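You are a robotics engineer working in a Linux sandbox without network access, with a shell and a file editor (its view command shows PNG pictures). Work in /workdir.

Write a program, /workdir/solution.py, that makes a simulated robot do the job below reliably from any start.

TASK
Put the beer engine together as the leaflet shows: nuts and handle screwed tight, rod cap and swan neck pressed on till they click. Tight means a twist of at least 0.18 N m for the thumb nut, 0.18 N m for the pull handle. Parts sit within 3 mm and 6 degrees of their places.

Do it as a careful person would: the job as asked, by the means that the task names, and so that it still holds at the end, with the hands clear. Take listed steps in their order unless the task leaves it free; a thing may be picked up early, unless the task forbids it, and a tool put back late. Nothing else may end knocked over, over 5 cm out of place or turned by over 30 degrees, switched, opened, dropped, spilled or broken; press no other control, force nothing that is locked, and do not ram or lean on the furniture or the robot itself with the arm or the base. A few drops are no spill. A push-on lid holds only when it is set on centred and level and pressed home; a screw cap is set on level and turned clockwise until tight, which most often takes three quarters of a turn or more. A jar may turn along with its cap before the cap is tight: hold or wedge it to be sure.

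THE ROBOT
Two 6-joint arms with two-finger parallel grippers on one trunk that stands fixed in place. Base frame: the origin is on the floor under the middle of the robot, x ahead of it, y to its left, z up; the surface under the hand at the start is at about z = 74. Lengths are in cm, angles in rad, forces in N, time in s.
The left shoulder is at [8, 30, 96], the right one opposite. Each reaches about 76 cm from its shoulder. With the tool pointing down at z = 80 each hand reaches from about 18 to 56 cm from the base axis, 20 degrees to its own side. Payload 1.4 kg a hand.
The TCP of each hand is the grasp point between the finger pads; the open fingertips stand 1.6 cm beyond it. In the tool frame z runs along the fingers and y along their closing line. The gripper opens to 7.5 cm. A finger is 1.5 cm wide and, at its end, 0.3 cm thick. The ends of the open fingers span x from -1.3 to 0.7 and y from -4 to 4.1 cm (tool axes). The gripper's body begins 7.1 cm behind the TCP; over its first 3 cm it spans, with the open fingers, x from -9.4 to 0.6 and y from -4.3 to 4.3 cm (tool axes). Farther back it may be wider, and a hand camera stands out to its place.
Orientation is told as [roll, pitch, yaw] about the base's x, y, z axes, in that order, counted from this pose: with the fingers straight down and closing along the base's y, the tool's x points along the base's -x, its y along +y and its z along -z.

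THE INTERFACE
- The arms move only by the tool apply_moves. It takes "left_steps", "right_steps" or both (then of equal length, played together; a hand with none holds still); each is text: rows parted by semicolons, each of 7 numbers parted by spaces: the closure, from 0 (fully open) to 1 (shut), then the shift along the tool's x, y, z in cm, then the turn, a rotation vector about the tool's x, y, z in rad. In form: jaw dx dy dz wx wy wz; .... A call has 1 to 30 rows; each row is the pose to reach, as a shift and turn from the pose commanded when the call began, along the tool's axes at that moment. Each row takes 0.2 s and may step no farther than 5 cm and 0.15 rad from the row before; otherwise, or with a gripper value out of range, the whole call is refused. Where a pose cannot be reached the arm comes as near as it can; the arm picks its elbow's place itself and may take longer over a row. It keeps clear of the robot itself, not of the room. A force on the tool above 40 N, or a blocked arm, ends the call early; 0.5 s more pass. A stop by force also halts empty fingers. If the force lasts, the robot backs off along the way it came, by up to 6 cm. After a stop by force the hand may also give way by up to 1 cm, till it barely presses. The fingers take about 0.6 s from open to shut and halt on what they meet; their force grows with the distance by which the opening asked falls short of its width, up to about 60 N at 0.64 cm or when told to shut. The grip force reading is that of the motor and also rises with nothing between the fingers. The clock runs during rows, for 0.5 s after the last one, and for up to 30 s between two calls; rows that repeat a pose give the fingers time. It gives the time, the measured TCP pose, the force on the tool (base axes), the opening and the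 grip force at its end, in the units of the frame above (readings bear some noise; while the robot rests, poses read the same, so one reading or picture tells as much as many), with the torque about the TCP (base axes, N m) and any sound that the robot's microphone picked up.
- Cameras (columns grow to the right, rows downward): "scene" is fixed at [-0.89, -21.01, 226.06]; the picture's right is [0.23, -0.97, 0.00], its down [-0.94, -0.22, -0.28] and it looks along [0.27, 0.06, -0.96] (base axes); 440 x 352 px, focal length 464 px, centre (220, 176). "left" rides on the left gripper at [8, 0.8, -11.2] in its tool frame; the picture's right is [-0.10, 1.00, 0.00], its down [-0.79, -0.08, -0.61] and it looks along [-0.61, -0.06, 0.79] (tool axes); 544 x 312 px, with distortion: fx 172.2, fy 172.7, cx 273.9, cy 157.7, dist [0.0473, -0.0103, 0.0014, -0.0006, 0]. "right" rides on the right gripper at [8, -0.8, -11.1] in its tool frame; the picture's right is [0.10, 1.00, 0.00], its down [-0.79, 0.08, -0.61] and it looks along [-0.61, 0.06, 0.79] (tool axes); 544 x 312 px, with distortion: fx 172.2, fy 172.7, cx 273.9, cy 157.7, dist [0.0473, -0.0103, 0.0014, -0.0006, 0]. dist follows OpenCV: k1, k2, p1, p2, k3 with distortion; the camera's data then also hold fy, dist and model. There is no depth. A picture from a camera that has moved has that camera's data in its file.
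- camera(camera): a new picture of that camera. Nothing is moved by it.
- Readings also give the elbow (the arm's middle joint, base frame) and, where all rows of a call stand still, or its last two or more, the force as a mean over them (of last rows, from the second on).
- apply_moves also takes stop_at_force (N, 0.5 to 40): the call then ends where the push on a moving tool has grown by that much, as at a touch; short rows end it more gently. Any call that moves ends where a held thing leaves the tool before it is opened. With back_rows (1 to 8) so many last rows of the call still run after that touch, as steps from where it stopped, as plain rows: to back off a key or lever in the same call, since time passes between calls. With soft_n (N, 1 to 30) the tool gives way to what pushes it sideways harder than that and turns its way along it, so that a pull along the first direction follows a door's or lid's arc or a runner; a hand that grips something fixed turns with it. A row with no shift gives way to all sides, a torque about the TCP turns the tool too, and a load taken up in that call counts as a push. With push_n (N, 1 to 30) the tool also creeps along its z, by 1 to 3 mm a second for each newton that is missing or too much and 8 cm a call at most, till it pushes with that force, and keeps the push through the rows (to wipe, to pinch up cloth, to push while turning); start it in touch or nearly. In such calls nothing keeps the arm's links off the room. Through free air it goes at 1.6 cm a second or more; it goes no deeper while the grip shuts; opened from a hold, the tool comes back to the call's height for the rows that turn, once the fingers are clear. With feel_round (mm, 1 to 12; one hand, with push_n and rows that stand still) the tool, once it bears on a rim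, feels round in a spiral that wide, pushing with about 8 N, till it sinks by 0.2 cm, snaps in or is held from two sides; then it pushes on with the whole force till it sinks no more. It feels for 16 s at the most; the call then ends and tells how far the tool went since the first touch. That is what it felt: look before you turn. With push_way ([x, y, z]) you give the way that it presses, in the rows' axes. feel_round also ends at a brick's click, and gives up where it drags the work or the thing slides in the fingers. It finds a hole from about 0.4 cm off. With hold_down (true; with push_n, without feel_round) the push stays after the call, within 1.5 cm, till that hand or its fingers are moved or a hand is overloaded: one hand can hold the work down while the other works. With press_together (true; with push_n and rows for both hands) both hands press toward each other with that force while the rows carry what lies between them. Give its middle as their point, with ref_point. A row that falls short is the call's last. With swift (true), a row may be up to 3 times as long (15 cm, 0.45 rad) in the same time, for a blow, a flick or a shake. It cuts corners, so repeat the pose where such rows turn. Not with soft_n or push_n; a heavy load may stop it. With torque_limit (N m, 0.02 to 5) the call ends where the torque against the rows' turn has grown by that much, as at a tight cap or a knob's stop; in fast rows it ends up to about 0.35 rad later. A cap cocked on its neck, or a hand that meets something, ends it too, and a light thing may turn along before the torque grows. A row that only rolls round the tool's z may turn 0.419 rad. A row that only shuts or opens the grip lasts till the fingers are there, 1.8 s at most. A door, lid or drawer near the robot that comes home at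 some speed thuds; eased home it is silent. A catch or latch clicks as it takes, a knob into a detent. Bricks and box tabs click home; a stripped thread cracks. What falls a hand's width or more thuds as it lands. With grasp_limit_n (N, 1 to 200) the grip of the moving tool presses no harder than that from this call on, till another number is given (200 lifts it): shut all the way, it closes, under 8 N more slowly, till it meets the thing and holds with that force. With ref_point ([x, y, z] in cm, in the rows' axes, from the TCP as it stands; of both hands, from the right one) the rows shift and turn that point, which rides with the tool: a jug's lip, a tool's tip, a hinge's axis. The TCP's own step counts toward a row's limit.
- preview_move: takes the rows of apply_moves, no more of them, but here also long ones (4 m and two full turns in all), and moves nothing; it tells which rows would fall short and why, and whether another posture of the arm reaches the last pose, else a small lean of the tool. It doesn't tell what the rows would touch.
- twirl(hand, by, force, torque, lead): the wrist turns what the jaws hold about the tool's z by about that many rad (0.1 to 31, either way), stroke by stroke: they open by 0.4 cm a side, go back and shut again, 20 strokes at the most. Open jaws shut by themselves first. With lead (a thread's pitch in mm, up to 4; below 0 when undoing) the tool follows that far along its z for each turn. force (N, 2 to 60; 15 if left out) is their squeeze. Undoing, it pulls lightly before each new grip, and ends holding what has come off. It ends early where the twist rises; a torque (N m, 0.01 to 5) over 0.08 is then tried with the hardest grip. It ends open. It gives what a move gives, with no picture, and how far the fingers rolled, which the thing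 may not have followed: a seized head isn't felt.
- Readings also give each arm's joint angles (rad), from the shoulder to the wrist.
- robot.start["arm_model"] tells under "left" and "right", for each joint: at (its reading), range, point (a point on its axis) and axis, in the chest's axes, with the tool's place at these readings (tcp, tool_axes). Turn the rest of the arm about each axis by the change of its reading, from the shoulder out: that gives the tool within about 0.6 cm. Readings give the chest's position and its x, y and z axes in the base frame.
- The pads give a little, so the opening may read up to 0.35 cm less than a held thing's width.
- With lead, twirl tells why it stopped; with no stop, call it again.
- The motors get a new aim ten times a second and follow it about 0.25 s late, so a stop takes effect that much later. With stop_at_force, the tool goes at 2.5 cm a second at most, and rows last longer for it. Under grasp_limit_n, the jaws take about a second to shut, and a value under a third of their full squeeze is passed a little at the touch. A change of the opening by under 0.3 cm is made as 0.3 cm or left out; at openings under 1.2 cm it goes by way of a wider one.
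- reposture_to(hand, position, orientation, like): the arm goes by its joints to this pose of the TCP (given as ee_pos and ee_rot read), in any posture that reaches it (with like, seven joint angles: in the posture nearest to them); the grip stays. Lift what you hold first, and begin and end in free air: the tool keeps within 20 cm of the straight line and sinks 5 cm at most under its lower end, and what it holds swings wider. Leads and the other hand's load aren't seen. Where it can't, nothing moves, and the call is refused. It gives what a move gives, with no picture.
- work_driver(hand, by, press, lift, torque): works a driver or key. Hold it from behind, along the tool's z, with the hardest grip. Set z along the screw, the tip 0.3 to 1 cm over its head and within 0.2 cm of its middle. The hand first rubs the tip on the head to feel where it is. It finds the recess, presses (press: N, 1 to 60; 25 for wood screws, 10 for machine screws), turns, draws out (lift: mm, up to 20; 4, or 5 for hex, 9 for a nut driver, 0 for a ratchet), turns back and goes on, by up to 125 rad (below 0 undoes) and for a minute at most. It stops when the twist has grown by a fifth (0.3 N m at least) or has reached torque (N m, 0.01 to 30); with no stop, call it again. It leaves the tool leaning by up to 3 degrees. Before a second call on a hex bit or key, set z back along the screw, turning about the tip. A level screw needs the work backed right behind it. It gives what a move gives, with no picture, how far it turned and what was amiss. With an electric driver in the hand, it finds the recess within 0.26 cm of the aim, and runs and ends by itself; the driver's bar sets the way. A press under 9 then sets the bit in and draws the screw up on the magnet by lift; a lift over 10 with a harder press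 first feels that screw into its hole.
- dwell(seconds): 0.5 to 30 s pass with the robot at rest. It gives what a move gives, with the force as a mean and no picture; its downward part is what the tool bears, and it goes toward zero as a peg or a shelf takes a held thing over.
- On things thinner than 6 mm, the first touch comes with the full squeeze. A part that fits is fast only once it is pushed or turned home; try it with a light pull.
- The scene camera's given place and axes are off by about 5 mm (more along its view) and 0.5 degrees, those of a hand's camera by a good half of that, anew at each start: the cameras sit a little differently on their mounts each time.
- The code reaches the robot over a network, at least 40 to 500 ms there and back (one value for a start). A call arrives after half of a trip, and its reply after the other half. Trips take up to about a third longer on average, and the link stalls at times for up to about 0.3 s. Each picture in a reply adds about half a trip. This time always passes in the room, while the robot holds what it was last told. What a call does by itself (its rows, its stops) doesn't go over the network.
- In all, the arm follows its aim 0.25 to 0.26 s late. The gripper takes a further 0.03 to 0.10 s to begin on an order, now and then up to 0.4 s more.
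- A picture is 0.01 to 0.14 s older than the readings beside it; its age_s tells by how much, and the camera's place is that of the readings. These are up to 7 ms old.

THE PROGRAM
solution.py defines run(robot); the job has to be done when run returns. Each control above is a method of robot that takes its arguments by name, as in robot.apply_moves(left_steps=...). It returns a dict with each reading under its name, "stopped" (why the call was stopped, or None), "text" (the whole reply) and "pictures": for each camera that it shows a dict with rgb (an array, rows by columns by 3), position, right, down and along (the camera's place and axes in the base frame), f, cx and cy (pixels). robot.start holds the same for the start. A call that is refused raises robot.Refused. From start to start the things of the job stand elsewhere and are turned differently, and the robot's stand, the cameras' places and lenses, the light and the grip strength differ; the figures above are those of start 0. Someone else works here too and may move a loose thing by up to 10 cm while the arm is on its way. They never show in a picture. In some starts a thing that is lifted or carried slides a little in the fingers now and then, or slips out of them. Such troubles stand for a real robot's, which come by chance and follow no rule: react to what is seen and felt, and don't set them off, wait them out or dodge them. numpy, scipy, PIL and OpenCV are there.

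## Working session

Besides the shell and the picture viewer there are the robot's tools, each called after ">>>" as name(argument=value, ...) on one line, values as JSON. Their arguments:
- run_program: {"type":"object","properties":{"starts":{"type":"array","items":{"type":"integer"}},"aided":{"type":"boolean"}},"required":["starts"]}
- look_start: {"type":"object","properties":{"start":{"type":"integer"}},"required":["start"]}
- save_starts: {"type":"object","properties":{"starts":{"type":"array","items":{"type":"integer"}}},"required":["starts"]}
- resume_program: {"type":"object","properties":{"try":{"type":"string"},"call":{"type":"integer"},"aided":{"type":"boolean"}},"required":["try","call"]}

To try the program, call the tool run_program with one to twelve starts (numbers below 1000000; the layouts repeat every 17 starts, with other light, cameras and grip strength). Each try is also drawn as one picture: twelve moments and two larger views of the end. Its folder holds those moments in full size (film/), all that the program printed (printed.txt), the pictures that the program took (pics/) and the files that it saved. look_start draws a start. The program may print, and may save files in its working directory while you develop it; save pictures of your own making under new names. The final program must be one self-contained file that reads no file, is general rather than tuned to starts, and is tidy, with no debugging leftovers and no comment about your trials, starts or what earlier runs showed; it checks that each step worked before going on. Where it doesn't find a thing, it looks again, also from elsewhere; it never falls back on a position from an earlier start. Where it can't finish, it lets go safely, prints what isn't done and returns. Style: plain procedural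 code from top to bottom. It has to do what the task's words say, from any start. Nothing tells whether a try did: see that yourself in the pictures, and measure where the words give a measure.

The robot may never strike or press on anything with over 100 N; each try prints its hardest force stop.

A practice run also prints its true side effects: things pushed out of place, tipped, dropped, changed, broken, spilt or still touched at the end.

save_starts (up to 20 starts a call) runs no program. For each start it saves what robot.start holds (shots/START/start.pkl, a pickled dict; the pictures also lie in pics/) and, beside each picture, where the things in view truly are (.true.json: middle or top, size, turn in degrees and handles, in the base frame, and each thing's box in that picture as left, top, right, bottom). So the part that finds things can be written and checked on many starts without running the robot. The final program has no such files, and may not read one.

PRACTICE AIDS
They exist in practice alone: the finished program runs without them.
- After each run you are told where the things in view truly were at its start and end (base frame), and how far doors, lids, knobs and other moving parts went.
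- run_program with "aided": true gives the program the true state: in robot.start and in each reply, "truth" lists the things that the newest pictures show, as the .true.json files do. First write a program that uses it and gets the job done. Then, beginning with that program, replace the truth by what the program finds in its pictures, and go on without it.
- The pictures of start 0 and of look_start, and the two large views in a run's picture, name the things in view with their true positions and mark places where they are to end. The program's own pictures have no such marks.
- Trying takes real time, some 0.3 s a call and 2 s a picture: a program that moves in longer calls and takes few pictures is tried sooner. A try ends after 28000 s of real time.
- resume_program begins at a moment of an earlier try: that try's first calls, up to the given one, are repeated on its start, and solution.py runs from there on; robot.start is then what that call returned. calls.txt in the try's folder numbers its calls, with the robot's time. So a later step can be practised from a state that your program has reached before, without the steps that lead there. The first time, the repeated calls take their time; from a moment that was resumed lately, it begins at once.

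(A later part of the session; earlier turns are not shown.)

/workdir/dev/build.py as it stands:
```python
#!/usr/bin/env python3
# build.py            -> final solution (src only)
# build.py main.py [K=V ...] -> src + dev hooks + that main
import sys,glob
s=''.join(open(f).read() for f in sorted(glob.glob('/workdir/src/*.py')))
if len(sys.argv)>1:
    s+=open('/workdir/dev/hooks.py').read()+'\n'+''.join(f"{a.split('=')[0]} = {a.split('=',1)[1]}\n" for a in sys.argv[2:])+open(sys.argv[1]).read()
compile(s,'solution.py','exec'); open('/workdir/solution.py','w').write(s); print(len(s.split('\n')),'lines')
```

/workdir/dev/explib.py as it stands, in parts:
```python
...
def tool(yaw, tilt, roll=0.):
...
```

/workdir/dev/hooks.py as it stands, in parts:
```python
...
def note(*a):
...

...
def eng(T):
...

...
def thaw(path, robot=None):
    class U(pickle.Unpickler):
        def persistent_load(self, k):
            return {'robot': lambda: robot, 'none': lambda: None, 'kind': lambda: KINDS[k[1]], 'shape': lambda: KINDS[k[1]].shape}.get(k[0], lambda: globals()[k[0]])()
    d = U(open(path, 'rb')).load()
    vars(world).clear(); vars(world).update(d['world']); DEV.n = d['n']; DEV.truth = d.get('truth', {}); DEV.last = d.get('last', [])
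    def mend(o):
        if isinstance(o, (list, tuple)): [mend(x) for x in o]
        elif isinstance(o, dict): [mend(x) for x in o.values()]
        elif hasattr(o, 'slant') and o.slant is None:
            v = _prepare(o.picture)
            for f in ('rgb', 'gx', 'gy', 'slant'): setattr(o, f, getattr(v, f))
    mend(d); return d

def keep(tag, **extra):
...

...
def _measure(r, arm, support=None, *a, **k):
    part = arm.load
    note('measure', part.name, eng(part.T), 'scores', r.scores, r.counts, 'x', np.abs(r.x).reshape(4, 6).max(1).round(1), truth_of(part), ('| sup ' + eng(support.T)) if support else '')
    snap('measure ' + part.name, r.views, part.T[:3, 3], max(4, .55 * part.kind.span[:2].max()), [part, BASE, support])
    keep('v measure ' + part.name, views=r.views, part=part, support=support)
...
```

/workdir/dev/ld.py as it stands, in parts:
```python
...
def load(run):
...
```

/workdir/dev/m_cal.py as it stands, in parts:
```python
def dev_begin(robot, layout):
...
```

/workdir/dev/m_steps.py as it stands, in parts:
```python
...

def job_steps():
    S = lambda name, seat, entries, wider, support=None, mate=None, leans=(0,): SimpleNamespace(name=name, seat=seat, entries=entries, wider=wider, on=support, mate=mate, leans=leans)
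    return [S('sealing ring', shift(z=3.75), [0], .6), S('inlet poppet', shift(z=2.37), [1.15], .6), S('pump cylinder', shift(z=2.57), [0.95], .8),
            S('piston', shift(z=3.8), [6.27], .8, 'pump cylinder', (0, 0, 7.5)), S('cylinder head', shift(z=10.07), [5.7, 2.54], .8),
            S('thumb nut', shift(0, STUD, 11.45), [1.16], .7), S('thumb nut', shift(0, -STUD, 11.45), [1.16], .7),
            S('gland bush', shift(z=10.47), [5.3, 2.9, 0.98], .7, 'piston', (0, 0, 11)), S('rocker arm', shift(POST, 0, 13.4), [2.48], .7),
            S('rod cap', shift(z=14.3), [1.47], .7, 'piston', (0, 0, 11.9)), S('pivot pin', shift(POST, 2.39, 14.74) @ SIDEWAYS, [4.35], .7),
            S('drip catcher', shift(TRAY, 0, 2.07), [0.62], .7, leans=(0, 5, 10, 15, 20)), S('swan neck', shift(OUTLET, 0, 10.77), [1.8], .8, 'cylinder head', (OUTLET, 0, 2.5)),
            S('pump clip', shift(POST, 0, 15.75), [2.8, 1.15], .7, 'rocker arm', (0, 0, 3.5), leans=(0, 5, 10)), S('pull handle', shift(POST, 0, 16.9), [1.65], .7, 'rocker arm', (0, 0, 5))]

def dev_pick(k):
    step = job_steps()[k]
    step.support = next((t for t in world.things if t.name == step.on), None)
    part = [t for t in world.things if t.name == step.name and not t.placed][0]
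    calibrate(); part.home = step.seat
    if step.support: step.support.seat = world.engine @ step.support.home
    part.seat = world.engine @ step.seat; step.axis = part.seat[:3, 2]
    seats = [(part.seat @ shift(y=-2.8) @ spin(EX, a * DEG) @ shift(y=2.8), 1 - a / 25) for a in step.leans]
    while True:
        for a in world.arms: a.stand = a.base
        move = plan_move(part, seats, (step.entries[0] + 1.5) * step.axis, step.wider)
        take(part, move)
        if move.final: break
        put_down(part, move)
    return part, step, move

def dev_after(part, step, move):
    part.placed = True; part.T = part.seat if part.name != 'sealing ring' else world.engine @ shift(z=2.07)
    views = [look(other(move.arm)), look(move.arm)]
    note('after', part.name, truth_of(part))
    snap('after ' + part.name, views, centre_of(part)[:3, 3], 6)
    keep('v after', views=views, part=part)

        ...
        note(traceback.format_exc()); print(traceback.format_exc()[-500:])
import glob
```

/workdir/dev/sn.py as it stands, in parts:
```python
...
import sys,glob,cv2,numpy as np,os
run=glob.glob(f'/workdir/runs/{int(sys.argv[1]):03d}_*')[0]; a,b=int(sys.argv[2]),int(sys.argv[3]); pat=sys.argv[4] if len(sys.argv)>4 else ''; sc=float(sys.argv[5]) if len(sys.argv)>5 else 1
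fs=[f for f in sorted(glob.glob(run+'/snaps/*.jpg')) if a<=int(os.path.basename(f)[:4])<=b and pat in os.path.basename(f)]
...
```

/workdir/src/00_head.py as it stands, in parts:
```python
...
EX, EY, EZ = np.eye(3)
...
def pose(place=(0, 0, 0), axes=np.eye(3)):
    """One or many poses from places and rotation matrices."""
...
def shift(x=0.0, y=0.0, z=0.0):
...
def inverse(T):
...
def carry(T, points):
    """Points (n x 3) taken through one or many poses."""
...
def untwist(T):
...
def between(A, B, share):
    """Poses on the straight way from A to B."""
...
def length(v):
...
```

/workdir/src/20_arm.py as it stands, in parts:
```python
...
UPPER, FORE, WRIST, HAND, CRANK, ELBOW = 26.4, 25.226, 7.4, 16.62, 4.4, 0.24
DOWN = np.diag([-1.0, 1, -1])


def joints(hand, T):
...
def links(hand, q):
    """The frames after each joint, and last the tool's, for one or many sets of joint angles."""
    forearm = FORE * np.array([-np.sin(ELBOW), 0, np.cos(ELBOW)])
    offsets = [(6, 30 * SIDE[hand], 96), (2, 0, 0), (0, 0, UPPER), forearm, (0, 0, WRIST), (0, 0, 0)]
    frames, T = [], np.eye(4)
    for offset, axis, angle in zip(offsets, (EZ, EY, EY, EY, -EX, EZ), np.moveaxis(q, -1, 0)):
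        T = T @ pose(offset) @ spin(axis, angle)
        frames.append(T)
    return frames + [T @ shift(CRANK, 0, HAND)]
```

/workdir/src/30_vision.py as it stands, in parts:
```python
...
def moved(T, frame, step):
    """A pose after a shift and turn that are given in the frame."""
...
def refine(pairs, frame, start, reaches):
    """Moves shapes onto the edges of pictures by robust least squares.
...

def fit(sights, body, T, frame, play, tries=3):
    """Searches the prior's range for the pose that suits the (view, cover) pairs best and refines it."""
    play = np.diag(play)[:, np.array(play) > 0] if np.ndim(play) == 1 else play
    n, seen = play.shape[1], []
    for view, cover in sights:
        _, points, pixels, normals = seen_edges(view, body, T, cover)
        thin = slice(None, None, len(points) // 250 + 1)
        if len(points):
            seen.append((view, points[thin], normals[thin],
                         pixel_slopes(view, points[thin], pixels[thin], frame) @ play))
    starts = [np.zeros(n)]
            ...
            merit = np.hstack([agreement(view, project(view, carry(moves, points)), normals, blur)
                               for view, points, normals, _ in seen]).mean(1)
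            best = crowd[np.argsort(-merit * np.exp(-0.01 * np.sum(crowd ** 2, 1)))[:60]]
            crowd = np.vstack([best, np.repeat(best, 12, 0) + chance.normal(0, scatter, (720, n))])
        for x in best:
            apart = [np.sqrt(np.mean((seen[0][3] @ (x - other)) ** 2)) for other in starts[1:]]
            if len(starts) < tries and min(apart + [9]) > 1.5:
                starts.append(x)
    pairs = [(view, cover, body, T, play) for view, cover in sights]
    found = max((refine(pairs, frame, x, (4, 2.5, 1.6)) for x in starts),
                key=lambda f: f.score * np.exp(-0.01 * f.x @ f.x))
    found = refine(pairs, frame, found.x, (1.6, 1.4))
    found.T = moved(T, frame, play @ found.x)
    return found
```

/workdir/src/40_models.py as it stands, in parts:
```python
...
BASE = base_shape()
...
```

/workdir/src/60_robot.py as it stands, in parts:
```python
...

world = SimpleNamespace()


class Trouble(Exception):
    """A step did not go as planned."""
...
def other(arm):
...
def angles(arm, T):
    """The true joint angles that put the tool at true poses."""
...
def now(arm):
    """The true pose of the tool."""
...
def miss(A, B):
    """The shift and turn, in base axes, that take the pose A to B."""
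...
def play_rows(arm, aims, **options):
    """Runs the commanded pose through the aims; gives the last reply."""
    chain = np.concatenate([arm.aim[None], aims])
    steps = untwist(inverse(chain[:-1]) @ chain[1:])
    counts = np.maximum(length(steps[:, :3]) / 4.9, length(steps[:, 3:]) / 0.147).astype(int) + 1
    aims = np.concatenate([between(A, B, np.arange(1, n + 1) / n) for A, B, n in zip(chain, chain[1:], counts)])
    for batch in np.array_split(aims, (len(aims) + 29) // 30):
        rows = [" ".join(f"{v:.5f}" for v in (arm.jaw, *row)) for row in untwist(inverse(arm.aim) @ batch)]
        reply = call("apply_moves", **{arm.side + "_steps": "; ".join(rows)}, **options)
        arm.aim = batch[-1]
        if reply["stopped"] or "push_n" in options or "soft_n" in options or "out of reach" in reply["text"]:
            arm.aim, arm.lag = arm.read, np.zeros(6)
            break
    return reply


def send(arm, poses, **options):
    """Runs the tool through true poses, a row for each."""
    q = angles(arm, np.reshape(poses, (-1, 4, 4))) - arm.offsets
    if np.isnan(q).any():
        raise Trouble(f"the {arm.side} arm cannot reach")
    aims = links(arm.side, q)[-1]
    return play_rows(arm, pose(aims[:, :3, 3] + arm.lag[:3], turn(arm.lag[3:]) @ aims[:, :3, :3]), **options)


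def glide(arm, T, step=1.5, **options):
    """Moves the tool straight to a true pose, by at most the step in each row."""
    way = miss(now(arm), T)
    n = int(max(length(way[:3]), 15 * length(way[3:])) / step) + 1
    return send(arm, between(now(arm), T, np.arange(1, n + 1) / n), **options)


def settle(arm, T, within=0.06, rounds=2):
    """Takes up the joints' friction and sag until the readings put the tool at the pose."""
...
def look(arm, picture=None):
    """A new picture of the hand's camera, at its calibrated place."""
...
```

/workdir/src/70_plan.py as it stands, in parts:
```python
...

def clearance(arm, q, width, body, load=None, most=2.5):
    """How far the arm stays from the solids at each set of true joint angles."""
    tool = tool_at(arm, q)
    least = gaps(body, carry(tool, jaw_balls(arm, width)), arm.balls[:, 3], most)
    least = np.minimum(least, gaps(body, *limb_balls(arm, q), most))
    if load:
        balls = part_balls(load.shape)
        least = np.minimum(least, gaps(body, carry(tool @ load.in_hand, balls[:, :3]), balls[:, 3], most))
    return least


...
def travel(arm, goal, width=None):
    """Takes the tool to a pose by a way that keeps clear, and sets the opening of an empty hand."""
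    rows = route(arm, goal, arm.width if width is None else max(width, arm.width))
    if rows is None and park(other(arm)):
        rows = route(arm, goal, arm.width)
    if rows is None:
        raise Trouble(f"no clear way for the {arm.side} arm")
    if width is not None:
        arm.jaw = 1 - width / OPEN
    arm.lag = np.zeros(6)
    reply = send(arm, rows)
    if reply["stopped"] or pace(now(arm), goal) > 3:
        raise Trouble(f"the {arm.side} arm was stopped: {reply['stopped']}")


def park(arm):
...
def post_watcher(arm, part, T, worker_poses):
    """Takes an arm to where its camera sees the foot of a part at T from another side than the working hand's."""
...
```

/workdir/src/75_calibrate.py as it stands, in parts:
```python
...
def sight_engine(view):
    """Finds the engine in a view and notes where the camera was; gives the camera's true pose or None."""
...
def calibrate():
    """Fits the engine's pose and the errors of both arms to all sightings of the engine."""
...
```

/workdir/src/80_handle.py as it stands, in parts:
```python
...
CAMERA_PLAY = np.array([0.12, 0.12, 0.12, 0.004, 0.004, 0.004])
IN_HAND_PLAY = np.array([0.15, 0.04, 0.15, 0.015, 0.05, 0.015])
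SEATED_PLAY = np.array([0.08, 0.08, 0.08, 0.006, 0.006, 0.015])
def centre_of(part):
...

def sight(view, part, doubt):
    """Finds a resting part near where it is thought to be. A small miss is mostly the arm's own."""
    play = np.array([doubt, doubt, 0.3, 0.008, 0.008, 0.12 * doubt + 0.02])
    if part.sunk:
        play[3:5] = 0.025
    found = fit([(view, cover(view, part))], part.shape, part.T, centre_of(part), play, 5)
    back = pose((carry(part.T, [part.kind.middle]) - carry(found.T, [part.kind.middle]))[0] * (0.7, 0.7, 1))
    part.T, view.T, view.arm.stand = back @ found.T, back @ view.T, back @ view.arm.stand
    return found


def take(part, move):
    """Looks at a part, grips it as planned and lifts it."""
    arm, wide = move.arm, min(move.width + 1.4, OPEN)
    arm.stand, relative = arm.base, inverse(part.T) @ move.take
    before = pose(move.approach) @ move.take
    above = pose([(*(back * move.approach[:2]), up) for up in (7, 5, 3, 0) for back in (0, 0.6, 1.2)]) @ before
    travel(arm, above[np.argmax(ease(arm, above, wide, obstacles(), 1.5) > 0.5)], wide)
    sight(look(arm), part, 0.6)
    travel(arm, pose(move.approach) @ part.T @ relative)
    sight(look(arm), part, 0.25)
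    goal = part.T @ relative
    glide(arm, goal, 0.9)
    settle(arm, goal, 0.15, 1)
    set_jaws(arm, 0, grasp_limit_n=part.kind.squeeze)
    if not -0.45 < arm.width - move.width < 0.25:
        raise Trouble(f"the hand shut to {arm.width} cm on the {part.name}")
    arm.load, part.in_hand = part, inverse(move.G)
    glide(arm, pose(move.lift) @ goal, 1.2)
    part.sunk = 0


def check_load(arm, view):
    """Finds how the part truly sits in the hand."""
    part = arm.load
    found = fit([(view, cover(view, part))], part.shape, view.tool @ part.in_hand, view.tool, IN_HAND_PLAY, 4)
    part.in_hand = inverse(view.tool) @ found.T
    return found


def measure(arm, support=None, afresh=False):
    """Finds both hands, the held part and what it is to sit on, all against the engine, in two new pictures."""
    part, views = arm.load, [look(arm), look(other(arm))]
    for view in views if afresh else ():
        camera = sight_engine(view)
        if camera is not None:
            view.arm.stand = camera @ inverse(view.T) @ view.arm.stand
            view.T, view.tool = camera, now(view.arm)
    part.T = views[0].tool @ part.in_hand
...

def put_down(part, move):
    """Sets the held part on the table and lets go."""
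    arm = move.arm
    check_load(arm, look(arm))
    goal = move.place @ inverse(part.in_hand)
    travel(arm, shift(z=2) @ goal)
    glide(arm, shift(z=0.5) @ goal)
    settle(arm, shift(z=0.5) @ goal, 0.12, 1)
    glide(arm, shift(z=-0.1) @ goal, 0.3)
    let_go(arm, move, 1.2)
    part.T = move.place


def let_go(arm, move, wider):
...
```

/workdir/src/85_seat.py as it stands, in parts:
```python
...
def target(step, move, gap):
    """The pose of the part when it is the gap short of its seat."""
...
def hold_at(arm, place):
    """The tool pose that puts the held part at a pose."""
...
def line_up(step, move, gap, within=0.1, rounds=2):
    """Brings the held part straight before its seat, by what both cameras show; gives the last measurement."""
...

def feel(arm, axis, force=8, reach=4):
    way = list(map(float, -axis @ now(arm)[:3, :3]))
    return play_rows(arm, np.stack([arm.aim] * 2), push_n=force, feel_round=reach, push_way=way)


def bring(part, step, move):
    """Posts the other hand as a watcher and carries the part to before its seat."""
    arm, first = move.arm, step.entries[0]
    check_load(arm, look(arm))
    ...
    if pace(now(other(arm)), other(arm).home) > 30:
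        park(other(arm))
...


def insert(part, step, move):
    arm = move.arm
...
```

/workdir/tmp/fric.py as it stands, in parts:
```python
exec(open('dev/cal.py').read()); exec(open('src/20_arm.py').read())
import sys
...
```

```bash
cd /workdir && python3 - <<'EOF'
s=open('src/30_vision.py').read()
s=s.replace('''def fit(sights, body, T, frame, play, tries=3):
    """Searches the prior's range for the pose that suits the (view, cover) pairs best and refines it."""
''','''def ray_play(view, body, T, frame):
    """A shift along the sight line that stands for the doubt about how large a shape looks."""
    way = carry(T, [body.edges[:, :3].mean(0)])[0] - view.T[:3, 3]
    return np.r_[0.07 * way @ frame[:3, :3] / np.ptp(body.edges[:, :3], axis=0).max(), 0, 0, 0]


def fit(sights, body, T, frame, play, tries=3, loose=False):
    """Searches the prior's range for the pose that suits the (view, cover) pairs best and refines it.

    A loose fit does not trust the shape's apparent size. The result holds the play that is left.
    """
''')
a=s.index("    pairs = [(view, cover, body, T, play) for view, cover in sights]")
s=s[:a]+'''    pairs = [(view, cover, body, T, np.hstack([play, np.outer(ray_play(view, body, T, frame), loose * own)]))
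             for (view, cover), own in zip(sights, np.eye(len(sights)))]
    found = max((refine(pairs, frame, np.r_[x, np.zeros(len(sights))], (4, 2.5, 1.6)) for x in starts),
                key=lambda f: f.score * np.exp(-0.01 * f.x @ f.x))
    found = refine(pairs, frame, found.x, (1.6, 1.4))
    found.T, found.play = moved(T, frame, play @ found.x[:n]), play @ np.linalg.cholesky(found.doubt[:n, :n])
    return found
'''
open('src/30_vision.py','w').write(s)

s=open('src/60_robot.py').read()
s=s.replace('''def send(arm, poses, **options):
    """Runs the tool through true poses, a row for each."""
    q = angles(arm, np.reshape(poses, (-1, 4, 4))) - arm.offsets
    if np.isnan(q).any():
        raise Trouble(f"the {arm.side} arm cannot reach")
''','''def wind_up(arm, q, force, torque):
    """How far the soft joints must be told beyond their angles to give a force and a torque at the tool."""
    frames = links(arm.side, q)
    axes = np.stack([frame[:, :3, :3] @ axis for frame, axis in zip(frames, JOINT_AXES)], 1)
    levers = (frames[-1][:, None, :3, 3] - np.stack([frame[:, :3, 3] for frame in frames[:-1]], 1)) / 100
    wrench = np.cross(levers, np.reshape(force, (-1, 1, 3))) + np.reshape(torque, (-1, 1, 3))
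    return np.sum(axes * wrench, -1) / STIFFNESS


def send(arm, poses, force=(0, 0, 0), torque=(0, 0, 0), **options):
    """Runs the tool through true poses, a row for each, bearing on what it touches with the force and torque."""
    q = angles(arm, np.reshape(poses, (-1, 4, 4))) - arm.offsets
    if np.isnan(q).any():
        raise Trouble(f"the {arm.side} arm cannot reach")
    q += wind_up(arm, q, force, torque)
''')
s=s.replace('''world = SimpleNamespace()
''','''STIFFNESS = np.array([350, 330, 300, 12, 12, 12])
world = SimpleNamespace()
''')
s=s.replace('''            arm.aim, arm.lag = arm.read, np.zeros(6)
''','''            arm.aim, arm.lag, arm.synced = arm.read, np.zeros(6), 0
''').replace(''' or "push_n" in options or "soft_n" in options or''',' or').replace("load=None,\n","load=None, synced=9,\n")
s=s.replace('''def glide(''','''def resync(arm):
    """With the tool at rest in free air, learns anew where the robot was told to go after a stop."""
    if arm.synced < 4:
        arm.synced += 1
        arm.aim = between(arm.aim, arm.read, 1 / arm.synced)


def glide(''')
open('src/60_robot.py','w').write(s)
s=open('src/20_arm.py').read()
s=s.replace("DOWN = np.diag([-1.0, 1, -1])\n","DOWN = np.diag([-1.0, 1, -1])\nJOINT_AXES = (EZ, EY, EY, EY, -EX, EZ)\n").replace("zip(offsets, (EZ, EY, EY, EY, -EX, EZ),","zip(offsets, JOINT_AXES,")
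open('src/20_arm.py','w').write(s)
s=open('src/70_plan.py').read()
s=s.replace('''        raise Trouble(f"the {arm.side} arm was stopped: {reply['stopped']}")
''','''        raise Trouble(f"the {arm.side} arm was stopped: {reply['stopped']}")
    resync(arm)
''')
open('src/70_plan.py','w').write(s)

s=open('src/80_handle.py').read()
a=s.index('def sight('); b=s.index('def take')
s=s[:a]+'''def sight(view, part, play):
    """Finds a resting part near where it is thought to be. A small miss is mostly the arm's own."""
    found = fit([(view, cover(view, part))], part.shape, part.T, centre_of(part), play, 5, True)
    back = pose((carry(part.T, [part.kind.middle]) - carry(found.T, [part.kind.middle]))[0] * (0.7, 0.7, 1))
    part.T, view.T, view.arm.stand = back @ found.T, back @ view.T, back @ view.arm.stand
    return found


'''+s[b:]
s=s.replace('''    sight(look(arm), part, 0.6)
''','''    lean = 0.025 if part.sunk else 0.008
    found = sight(look(arm), part, (0.7, 0.7, 0.3, lean, lean, 0.1))
''').replace('''    sight(look(arm), part, 0.25)
''','''    sight(look(arm), part, np.hstack([found.play, 0.06 * np.eye(6, 3)]))
''')
s=s.replace("view.tool, IN_HAND_PLAY, 4)","view.tool, IN_HAND_PLAY, 4, True)")
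a=s.index('def measure('); b=s.index('def put_down')
s=s[:a]+'''def locate(view, play):
    """Corrects where a view was taken from by the engine in it; without play, as a new sighting."""
    if play is None:
        camera = sight_engine(view)
    else:
        found = fit([(view, cover(view, BASE))], BASE, world.engine, pose(view.tool[:3, 3]), play, 3)
        camera = world.engine @ inverse(found.T) @ view.T if found.score > 0.25 else None
    if camera is not None:
        view.T, view.tool = camera, camera @ inverse(view.arm.mount)
        view.hands[0] = view.hands[0][0], view.tool


def measure(arm, support=None, afresh=False, bearing=False):
    """Finds both hands, the held part and what it is to sit on, all against the engine, in two new pictures.

    A hand that bears on something bends away from its readings, so its calibration stays as it is.
    """
    part, views = arm.load, [look(arm), look(other(arm))]
    locate(views[0], None if afresh else CAMERA_PLAY * (1, 1, 2.5 if bearing else 1, 1, 1, 1))
    if afresh:
        locate(views[1], None)
    views[1].hands[1] = views[0].hands[0]
    part.T = fit([(view, cover(view, part)) for view in views], part.shape, views[0].tool @ part.in_hand, views[0].tool,
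                 IN_HAND_PLAY * (2.2 if afresh else 1.5 if bearing else 0.7), 4, True).T
    frame = pose(part.T[:3, 3])

    def play(slot, T, doubt):
        out = np.zeros((6, 28))
        out[:, 6 * slot:6 * slot + 6] = untwist(inverse(frame) @ moved(frame, T, 1e-3 * np.diag(doubt))).T / 1e-3
        return out

    cameras = [play(slot, view.tool, 0.5 * CAMERA_PLAY) for slot, view in enumerate(views)]
    bodies = [(part, cameras[0] + play(2, views[0].tool, 0.6 * IN_HAND_PLAY))]
    if support:
        bodies.append((support, play(3, centre_of(support), SEATED_PLAY)))
    pairs, columns = [], iter(np.eye(28)[24:])
    for view, camera in zip(views, cameras):
        pairs.append((view, cover(view, BASE), BASE, world.engine, -camera))
        pairs += [(view, cover(view, thing), thing.shape, thing.T,
                   own - camera + np.outer(ray_play(view, thing.shape, thing.T, frame), next(columns)))
                  for thing, own in bodies]
    found = refine(pairs, frame, np.zeros(28), (2.5, 1.6, 1.4))
    for view, camera in zip(views, cameras):
        view.tool = moved(view.tool, frame, camera @ found.x)
        view.T = view.tool @ view.arm.mount
        if not bearing:
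            view.arm.stand = view.tool @ inverse(now(view.arm)) @ view.arm.stand
    for thing, own in bodies:
        thing.T = moved(thing.T, frame, own @ found.x)
    part.in_hand = inverse(views[0].tool) @ part.T
    found.views = views
    return found


'''+s[b:]
open('src/80_handle.py','w').write(s)
s=open('src/85_seat.py').read()
a=s.index('def feel('); b=s.index('def bring')
s=s[:a]+s[b:]
s=s[:s.index('def insert')].rstrip()+'\n'
open('src/85_seat.py','w').write(s)
s=open('dev/hooks.py').read()
s=s.replace("np.abs(r.x).reshape(4, 6)","np.abs(r.x[:24]).reshape(4, 6)")
s=s.replace("    mend(d); return d","    for a in world.arms: vars(a).setdefault('synced', 9)\n    mend(d); return d")
open('dev/hooks.py','w').write(s)
s=open('dev/m_steps.py').read()
open('dev/steps.py','w').write(s[:s.index('def run')]+'import glob\n')
EOF
cat > dev/m_exp.py <<'EOF'
exec(open('/workdir/dev/steps.py').read())
def run(robot):
  try:
    d = thaw(glob.glob('/workdir/runs/013*/ck/0058_done_0.pkl')[0], robot)
    part, step, move = dev_pick(1)
    bring(part, step, move); arm = move.arm
    line_up(step, move, 1.35)
    keep('brought 1', part=part, step=step, move=move)
    rng = np.random.default_rng(0)
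    for k in range(10):
        off = np.r_[rng.normal(0, .06, 2), 0]
        glide(arm, pose(off) @ hold_at(arm, target(step, move, 1.3)))
        measure(arm); before = miss(target(step, move, 1.15), part.T)
        send(arm, [pose(off) @ hold_at(arm, target(step, move, g)) for g in (1.2, 1.1, 1.0, .9, .8, .7)])
        measure(arm, bearing=True); after = miss(target(step, move, 1.15), part.T)
        note('PECK before', before[:3], np.degrees(before[3:5]).round(1), 'after', after[:3], np.degrees(after[3:5]).round(1), arm.force)
        glide(arm, hold_at(arm, target(step, move, 1.6)))
  except Exception:
        note(traceback.format_exc()); print(traceback.format_exc()[-500:])
EOF
python3 dev/build.py dev/m_exp.py
```

```text
1574 lines
```

>>> resume_program(try="013_start7", call=58, aided=true)

```text
start 7: the program crashed; ended at 106 s after 0 calls; force stops 0; side effects: none; picture: runs/015_start7/film.png
truly, at the start (base frame, cm): inlet poppet middle [37.8, 40.2, 75.3], turned -104.0 degrees; sealing ring middle [48.2, -24.5, 77.0], turned -95.0 degrees; pump cylinder middle [35.3, 23.3, 77.7], turned 136.0 degrees; piston middle [45.3, 15.7, 80.0], turned -88.0 degrees; cylinder head middle [32.5, -9.8, 75.3], turned 156.0 degrees; gland bush middle [44.4, 48.8, 75.1], turned 139.0 degrees; rocker arm middle [65.4, -22.9, 76.6], turned -81.0 degrees; pivot pin middle [46.3, -32.3, 76.8], turned -95.0 degrees; drip catcher middle [29.1, 9.4, 75.0], turned -64.0 degrees; pump clip middle [34.9, -53.5, 78.2], turned 164.0 degrees; thumb nut middle [46.4, 3.2, 74.8], turned -93.0 degrees; thumb nut middle [28.3, -24.7, 74.8], turned -75.0 degrees; rod cap middle [42.2, -1.5, 74.9], turned -59.0 degrees; swan neck middle [55.0, 29.9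, 82.6], turned -92.0 degrees; pull handle middle [49.0, -38.6, 85.5], turned -95.0 degrees; peg board middle [47.6, -30.9, 75.7], turned -95.0 degrees
truly, at the end (base frame, cm): inlet poppet middle [37.8, 40.2, 75.3], turned -104.0 degrees; sealing ring middle [57.0, -2.5, 76.4], turned -105.0 degrees; piston middle [45.3, 15.7, 80.0], turned -88.0 degrees; cylinder head middle [32.5, -9.8, 75.3], turned 156.0 degrees; gland bush middle [44.4, 48.8, 75.1], turned 139.0 degrees; rocker arm middle [65.4, -22.9, 76.6], turned -81.0 degrees; pivot pin middle [46.3, -32.3, 76.8], turned -95.0 degrees; drip catcher middle [29.1, 9.4, 75.0], turned -64.0 degrees; pump clip middle [34.9, -53.5, 78.2], turned 164.0 degrees; thumb nut middle [46.4, 3.2, 74.8], turned -93.0 degrees; thumb nut middle [28.3, -24.7, 74.8], turned -75.0 degrees; rod cap middle [42.2, -1.5, 74.9], turned -59.0 degrees; swan neck middle [55.0, 29.9, 82.6], turned -92.0 degrees; pull handle middle [49.0, -38.6, 85.5], turned -95.0 degrees; peg board middle [47.6, -30.9, 75.7], turned -95.0 degrees; parts block middle [51.1, 33.1, 75.0], turned -92.0 degrees
Traceback (most recent call last):
  File "solution.py", line 1555, in <module>
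    exec(open('/workdir/dev/steps.py').read())
    ~~~~^^^^^^^^^^^^^^^^^^^^^^^^^^^^^^^^^^^^^^
  File "<string>", line 1
    exec(open('/workdir/dev/m_cal.py').read().split('import glob
                                                    ^
SyntaxError: unterminated string literal (detected at line 1)
```

```bash
cd /workdir && grep -v "  \. " runs/015_start7/log.txt | cut -c1-230 | head -9; grep PECK runs/015_start7/log.txt; python3 dev/sn.py 15 0 92
```

```text
grep: runs/015_start7/log.txt: No such file or directory
grep: runs/015_start7/log.txt: No such file or directory
Traceback (most recent call last):
  File "/workdir/dev/sn.py", line 11, in <module>
    im=np.vstack([np.hstack(tiles[i:i+cols]) for i in range(0,len(tiles),cols)])
ValueError: need at least one array to concatenate
```

View /workdir/tmp/a.png

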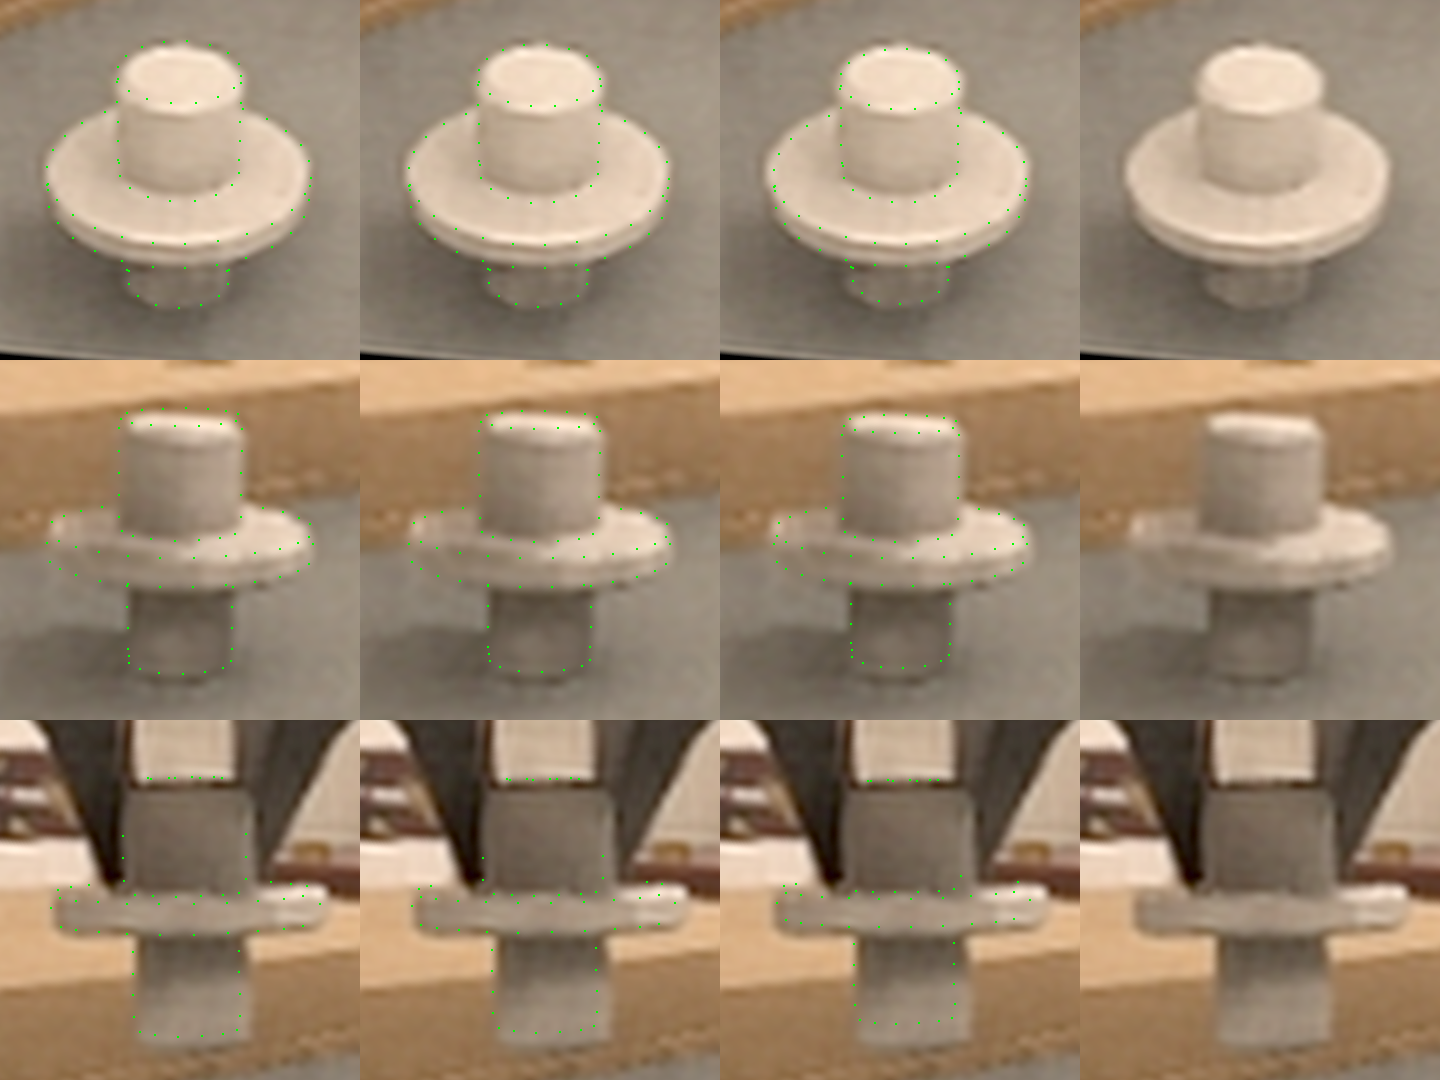

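```bash
cd /workdir && python3 - <<'EOF'
s=open('dev/m_steps.py').read(); c=open('dev/m_cal.py').read()
open('dev/steps.py','w').write('import glob\n'+c[:c.index('def run')]+s[s.index('def job_steps'):s.rindex('def run')])
EOF
rm dev/m_steps.py dev/m_cal.py; python3 dev/build.py dev/m_exp.py && python3 -c "exec(open('solution.py').read())"
```

```text
1574 lines
```

>>> resume_program(try="013_start7", call=58, aided=true)

```text
start 7: the program ran to its end; ended at 192 s after 92 calls; force stops 0; side effects: be valve is still touched; picture: runs/016_start7/film.png
truly, at the start (base frame, cm): inlet poppet middle [37.8, 40.2, 75.3], turned -104.0 degrees; sealing ring middle [48.2, -24.5, 77.0], turned -95.0 degrees; pump cylinder middle [35.3, 23.3, 77.7], turned 136.0 degrees; piston middle [45.3, 15.7, 80.0], turned -88.0 degrees; cylinder head middle [32.5, -9.8, 75.3], turned 156.0 degrees; gland bush middle [44.4, 48.8, 75.1], turned 139.0 degrees; rocker arm middle [65.4, -22.9, 76.6], turned -81.0 degrees; pivot pin middle [46.3, -32.3, 76.8], turned -95.0 degrees; drip catcher middle [29.1, 9.4, 75.0], turned -64.0 degrees; pump clip middle [34.9, -53.5, 78.2], turned 164.0 degrees; thumb nut middle [46.4, 3.2, 74.8], turned -93.0 degrees; thumb nut middle [28.3, -24.7, 74.8], turned -75.0 degrees; rod cap middle [42.2, -1.5, 74.9], turned -59.0 degrees; swan neck middle [55.0, 29.9, 82.6], turned -92.0 degrees; pull handle middle [49.0, -38.6, 85.5], turned -95.0 degrees; peg board middle [47.6, -30.9, 75.7], turned -95.0 degrees
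truly, at the end (base frame, cm): inlet poppet middle [56.9, -2.4, 79.2], turned -129.0 degrees; sealing ring middle [57.0, -2.5, 76.4], turned -105.0 degrees; piston middle [45.3, 15.7, 80.0], turned -88.0 degrees; cylinder head middle [32.5, -9.8, 75.3], turned 156.0 degrees; gland bush middle [44.4, 48.8, 75.1], turned 139.0 degrees; rocker arm middle [65.4, -22.9, 76.6], turned -81.0 degrees; pivot pin middle [46.3, -32.3, 76.8], turned -95.0 degrees; drip catcher middle [29.1, 9.4, 75.0], turned -64.0 degrees; pump clip middle [34.9, -53.5, 78.2], turned 164.0 degrees; thumb nut middle [46.4, 3.2, 74.8], turned -93.0 degrees; thumb nut middle [28.3, -24.7, 74.8], turned -75.0 degrees; swan neck middle [55.0, 29.9, 82.6], turned -92.0 degrees; pull handle middle [49.0, -38.6, 85.5], turned -95.0 degrees; peg board middle [47.6, -30.9, 75.7], turned -95.0 degrees; parts block middle [51.1, 33.1, 75.0], turned -92.0 degrees; leaflet middle [72.6, 37.2, 87.3], turned -83.0 degrees
```

```bash
cd /workdir && grep -v "  \. " runs/016_start7/log.txt | cut -c1-230 | head -9; grep PECK runs/016_start7/log.txt; python3 dev/sn.py 16 0 92
```

```text
[58 0s 2r] PLAN inlet poppet left score 0.79 final True width 1.28 tilt 55 az -65 G [-1.    0.    2.98]
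[60 111s 6r] sight inlet poppet score 0.54 [85] x [-0.3  1.4 -0.4 -0.  -0.1 -0.  -0.4] stand [ 0.17 -0.68  0.12] est-true [-0.07  0.29  0.  ] true tilt 0 yaw -104.0 (est -104) z [74.0, 76.7]
[62 112s 8r] sight inlet poppet score 0.34 [80] x [-0.8 -0.1  0.2 -0.1 -0.  -0.  -0.2 -0.3  0.3 -0.1] stand [ 0.31 -0.77 -0.06] est-true [-0.13  0.33  0.  ] true tilt 0 yaw -104.0 (est -104) z [74.0, 76.7]
[67 118s 15r] load inlet poppet score 0.32 [56] x [-0.08 -0.11 -0.21  0.12 -0.03 -0.1  -0.3 ] est-true [-0.19  0.34  0.13] true tilt 10 yaw -106.0 (est -39) z [76.1, 79.3]
[72 130s 31r] engine seen left [-0.14 -0.09  0.12] [0.1 0.2 0.1]
[72 130s 31r] engine seen right [-0.   -0.08 -0.12] [-0.2  0.  -0.2]
[72 130s 31r] measure inlet poppet [-1.26 -0.75  5.04] z[8.6 4.7] yaw25.1 scores [0.58 0.44 0.51 0.31] [585  64 521  41] x [0.2 0.1 0.2 0. ] est-true [ 0.1   0.77 -0.07] true tilt 11 yaw -131.0 (est -64) z [78.7, 82.1] 
[76 133s 37r] measure inlet poppet [0.13 0.08 3.74] z[-0.5 -0.2] yaw25.1 scores [0.53 0.39 0.52 0.36] [373  62 507  62] x [0.3 0.1 0.1 0. ] est-true [ 0.12  0.79 -0.05] true tilt 1 yaw -131.0 (est -64) z [77.7, 80.4] 
[80 136s 41r] measure inlet poppet [-0.03 -0.    3.62] z[-0.5  0. ] yaw25.1 scores [0.52 0.46 0.53 0.37] [357  54 505  58] x [0.2 0.1 0.2 0. ] est-true [0.15 0.85 0.03] true tilt 1 yaw -130.0 (est -64) z [77.5, 80.3] 
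[86 140s 49r] PECK before [-0.01  0.03  0.12] [-0.6 -0.3] after [ 0.03  0.   -0.16] [-0.7  0. ] [-2.3  1.3  1.1]
[93 146s 59r] PECK before [-0.01  0.04  0.19] [-0.2  0.2] after [ 0.01 -0.02 -0.28] [-0.6 -0.5] [0.1 0.2 0.5]
[100 151s 68r] PECK before [-0.08  0.04  0.18] [0.1 0. ] after [-0.06 -0.01 -0.32] [ 0.4 -0. ] [-0.2  0.4  1.2]
[107 157s 76r] PECK before [-0.04 -0.11  0.16] [ 0.1 -0.2] after [ 0.05  0.04 -0.31] [0.2 0.2] [-0.8  1.  -0.5]
[114 162s 85r] PECK before [-0.1   0.07  0.15] [0.5 0.4] after [ 0.02 -0.11  0.15] [ 0.  -0.4] [-0.6  2.4  2.8]
[121 168s 95r] PECK before [-0.17 -0.03  0.21] [ 0.2 -0.1] after [-0.04 -0.04 -0.16] [-0.4 -0.6] [-4.6  2.5  1.7]
[128 173s 104r] PECK before [-0.1   0.03  0.22] [0.1 0. ] after [-0.04 -0.02 -0.32] [-0.4 -0.6] [-0.6  0.3  0.6]
[135 179s 114r] PECK before [-0.14  0.03  0.22] [0.  0.1] after [-0.02 -0.06 -0.32] [-0.2 -0.4] [-2.8  2.7  2.2]
[142 184s 123r] PECK before [-0.03 -0.01  0.2 ] [-0.2 -0.2] after [-0.03 -0.01 -0.24] [0.6 0.1] [-0.2  0.2  1.1]
[149 190s 132r] PECK before [-0.07 -0.06  0.26] [0.5 0.3] after [ 0.02  0.01 -0.32] [-0.5 -0.5] [-1.   0.7  0.6]
9 (1440, 1440, 3)
```

View /workdir/tmp/a.png

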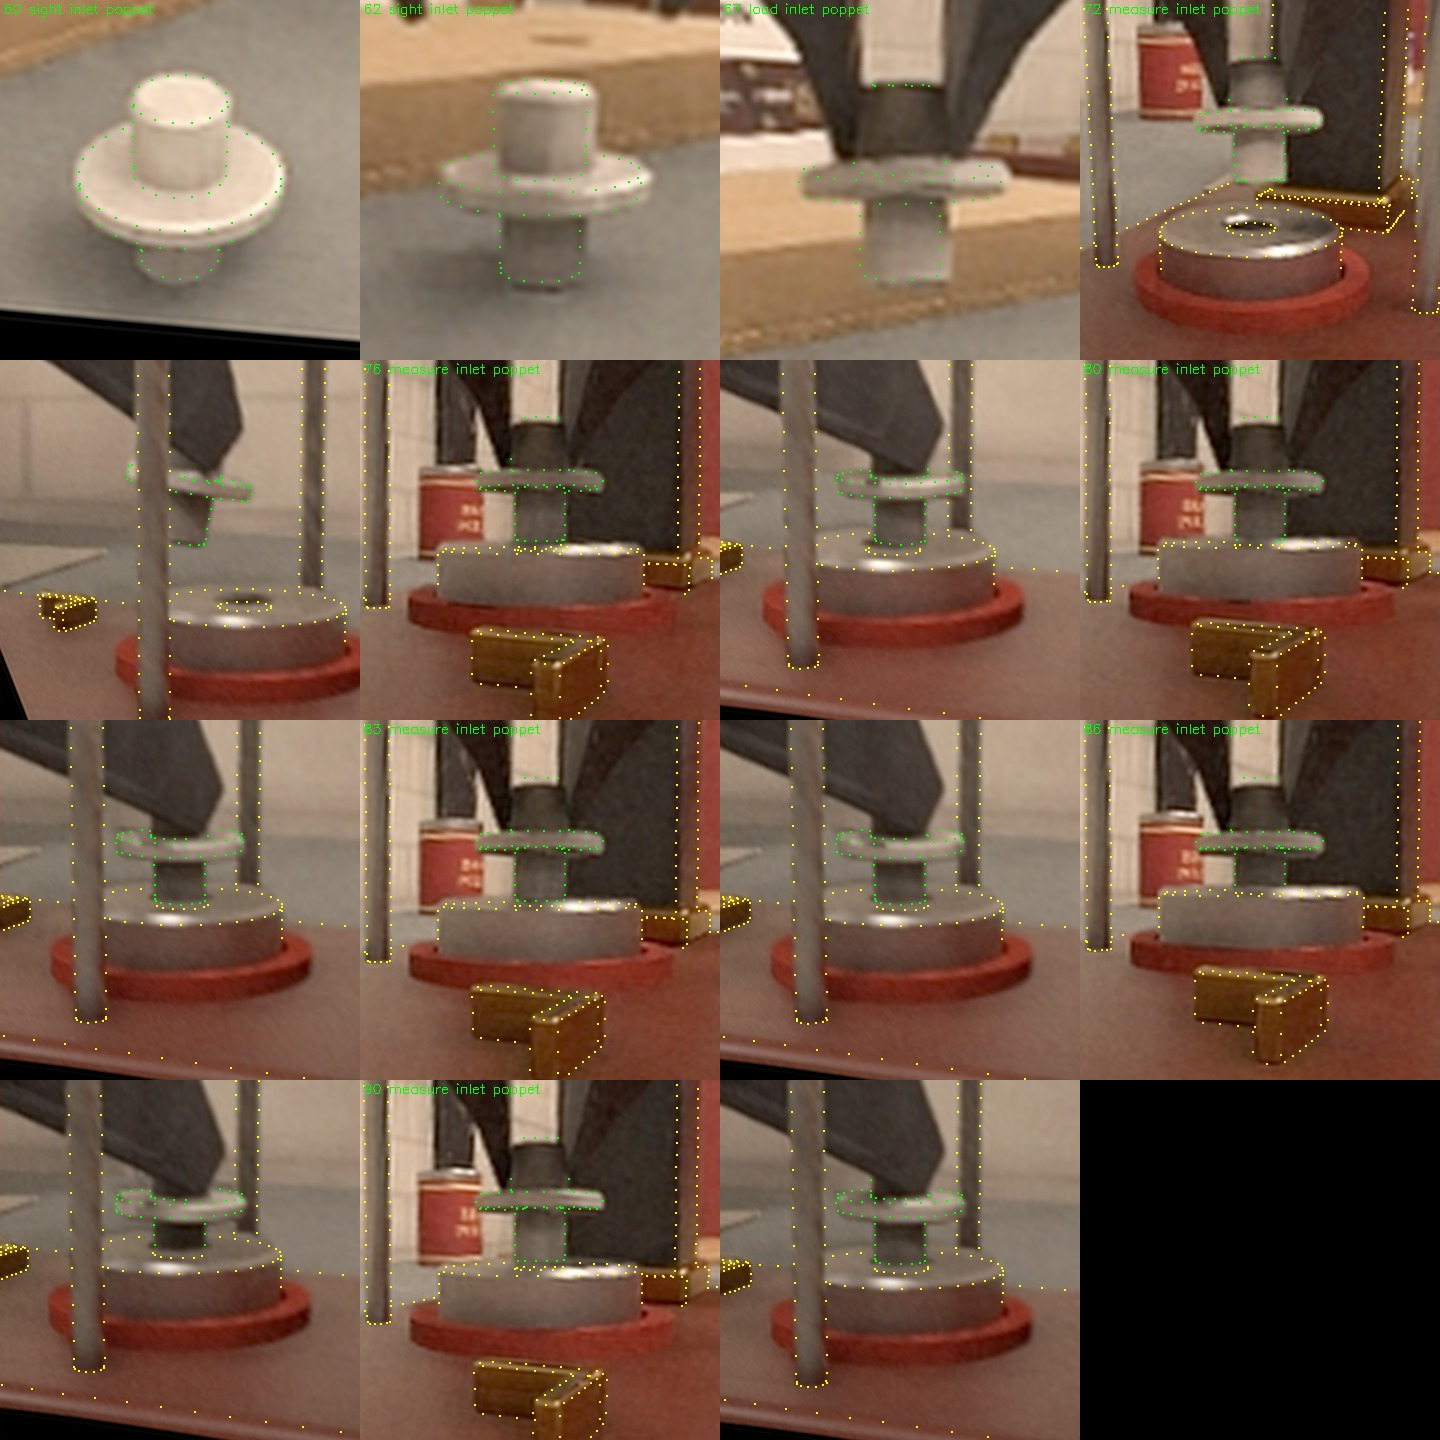

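```bash
cd /workdir && cat > src/85_seat.py <<'EOF'


# ---------------------------------------------------------------- seating parts

def target(step, move, gap):
    """The pose of the part when it is the gap short of its seat."""
    off = np.zeros(3)
    if step.support:
        off = (carry(step.support.T, [step.mate]) - carry(world.engine @ step.support.seat, [step.mate]))[0] * (1, 1, 0)
    return pose(off + gap * step.axis) @ move.place


def hold_at(arm, place):
    """The tool pose that puts the held part at a pose."""
    return place @ inverse(arm.load.in_hand)


def gap_of(step, move, T):
    return (T - move.place)[:3, 3] @ step.axis


def bring(part, step, move):
    """Carries the part to before its seat and posts the other hand as a watcher."""
    arm, first = move.arm, step.entries[0]
    check_load(arm, look(arm))
    tools = [hold_at(arm, target(step, move, gap)) for gap in (first, first + 3, 0)]
    post_watcher(other(arm), part, target(step, move, first), tools)
    arm.stand = arm.base
    travel(arm, hold_at(arm, target(step, move, first + 1.5)))
    measure(arm, step.support, afresh=True)


def line_up(step, move, gap, within=0.12, rounds=3):
    """Brings the held part straight before its seat, by what both cameras show."""
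    arm = move.arm
    for _ in range(rounds):
        goal = hold_at(arm, target(step, move, gap))
        glide(arm, goal, 0.8)
        settle(arm, goal, 0.2, 1)
        measure(arm, step.support)
        error = miss(arm.load.T, target(step, move, gap))
        if length(np.cross(error[:3], step.axis)) < within and length(error[3:]) < 0.02:
            return


def advance(step, move, gap, aside=(0, 0, 0), pitch=0.12):
    """Moves the held part along its way toward the gap, leg by leg, until it is there or held up."""
    arm = move.arm
    start = gap_of(step, move, now(arm) @ arm.load.in_hand)
    gaps_on = np.linspace(start, gap, int(abs(start - gap) / pitch) + 2)[1:]
    for leg in np.array_split(gaps_on, int(abs(start - gap) / 1.3) + 1):
        send(arm, [pose(aside) @ hold_at(arm, target(step, move, g)) for g in leg])
        if gap_of(step, move, now(arm) @ arm.load.in_hand) > leg[-1] + 0.4:
            return


def insert(part, step, move):
    """Leads the part past each place where it has to enter, with light touches, and on to its seat."""
    arm, chance = move.arm, np.random.default_rng(3)
    line_up(step, move, step.entries[0] + 0.3)
    for entry in step.entries + [0]:
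        aside = np.zeros(3)
        for attempt in range(14):
            if gap_of(step, move, part.T) > entry + 0.6:
                advance(step, move, entry + 0.2, aside, 0.3)
            advance(step, move, entry - (0.55 if entry else 0.3), aside)
            measure(arm, step.support, bearing=True)
            gap = gap_of(step, move, part.T)
            if gap < (entry - 0.17 if entry else step.home):
                break
            line_up(step, move, gap + 0.3, rounds=1)
            aside = np.cross(chance.normal(0, min(0.02 * attempt, 0.12), 3), step.axis)
        else:
            raise Trouble(f"the {part.name} does not go in")
    return gap
EOF
python3 - <<'EOF'
s=open('/workdir/dev/steps.py').read()
s=s.replace("""    calibrate(); part.home = step.seat
    if step.support: step.support.seat = world.engine @ step.support.home
    part.seat = world.engine @ step.seat; step.axis = part.seat[:3, 2]
    seats = [(part.seat @""","""    calibrate(); part.seat = step.seat; seat = world.engine @ step.seat; step.axis = seat[:3, 2]; step.home = HOME.get(step.name, 0.17)
    seats = [(seat @""")
s=s.replace("part.placed = True; part.T = part.seat if part.name != 'sealing ring' else world.engine @ shift(z=2.07)","part.placed = True; part.T = part.T if part.name != 'sealing ring' else world.engine @ shift(z=2.07)")
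s+='''
HOME = {'piston': 1.5}
def dev_step(k, d=None):
    if d and 'move' in d: part, step, move = d['part'], d['step'], d['move']; step.home = HOME.get(step.name, 0.17)
    else:
        part, step, move = dev_pick(k)
        bring(part, step, move)
        keep(f'brought {k}', part=part, step=step, move=move)
    if k == 0: line_up(step, move, 0)
    else:
        gap = insert(part, step, move); note('SEATED', part.name, gap, eng(part.T))
        keep(f'seated {k}', part=part, step=step, move=move)
        glide(move.arm, hold_at(move.arm, target(step, move, gap)))
    let_go(move.arm, move, step.wider)
    dev_after(part, step, move)
    keep(f'done {k}')
'''
open('/workdir/dev/steps.py','w').write(s)
open('/workdir/dev/m_run.py','w').write('''exec(open('/workdir/dev/steps.py').read())
def run(robot):
    try:
        d = None
        if RESUME: d = thaw(glob.glob('/workdir/runs/' + RESUME)[0], robot)
        else: dev_begin(robot, LAYOUT)
        for k in range(FIRST, LAST + 1):
            dev_step(k, d); d = None
    except Exception:
        note(traceback.format_exc()); print(traceback.format_exc()[-300:])
''')
EOF
cat > dev/lg.py <<'EOF'
#!/usr/bin/env python3
# lg.py run [from] [to] [all] : compact log
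import sys,glob,re
run=glob.glob(f'/workdir/runs/{int(sys.argv[1]):03d}_*')[0]; a=int(sys.argv[2]) if len(sys.argv)>2 else 0; b=int(sys.argv[3]) if len(sys.argv)>3 else 1e9; al=len(sys.argv)>4
for l in open(run+'/log.txt'):
    m=re.match(r'\[(\d+) (\d+)s \d+r\] (.*)',l)
    if not m:
        if l.strip() and not l.startswith('    '): print(l.rstrip()[:150])
        continue
    n=int(m[1]); t=m[3]
    if not a<=n<=b or t.startswith('engine seen') and 'None' not in t: continue
    if t.startswith('  .') and not al and not re.search(r'w [\d.]+ +\S',t): continue
    t=re.sub(r' yaw -?[\d.]+ \(est -?\d+\)','',t); t=re.sub(r' x \[[^\]]*\]','',t); t=re.sub(r'\] \[[\d ]+\]',']',t)
    t=re.sub(r' +',' ',t).replace('[ ','[').replace(' ]',']').replace('0.','.').replace('measure ','m ').replace('est-true','e-t').replace('true tilt','tt').replace('scores','sc')
    print(n,t[:230])
EOF
python3 dev/build.py dev/m_run.py RESUME="'016*/ck/0080_brought_1.pkl'" FIRST=1 LAST=4
```

```text
1590 lines
```

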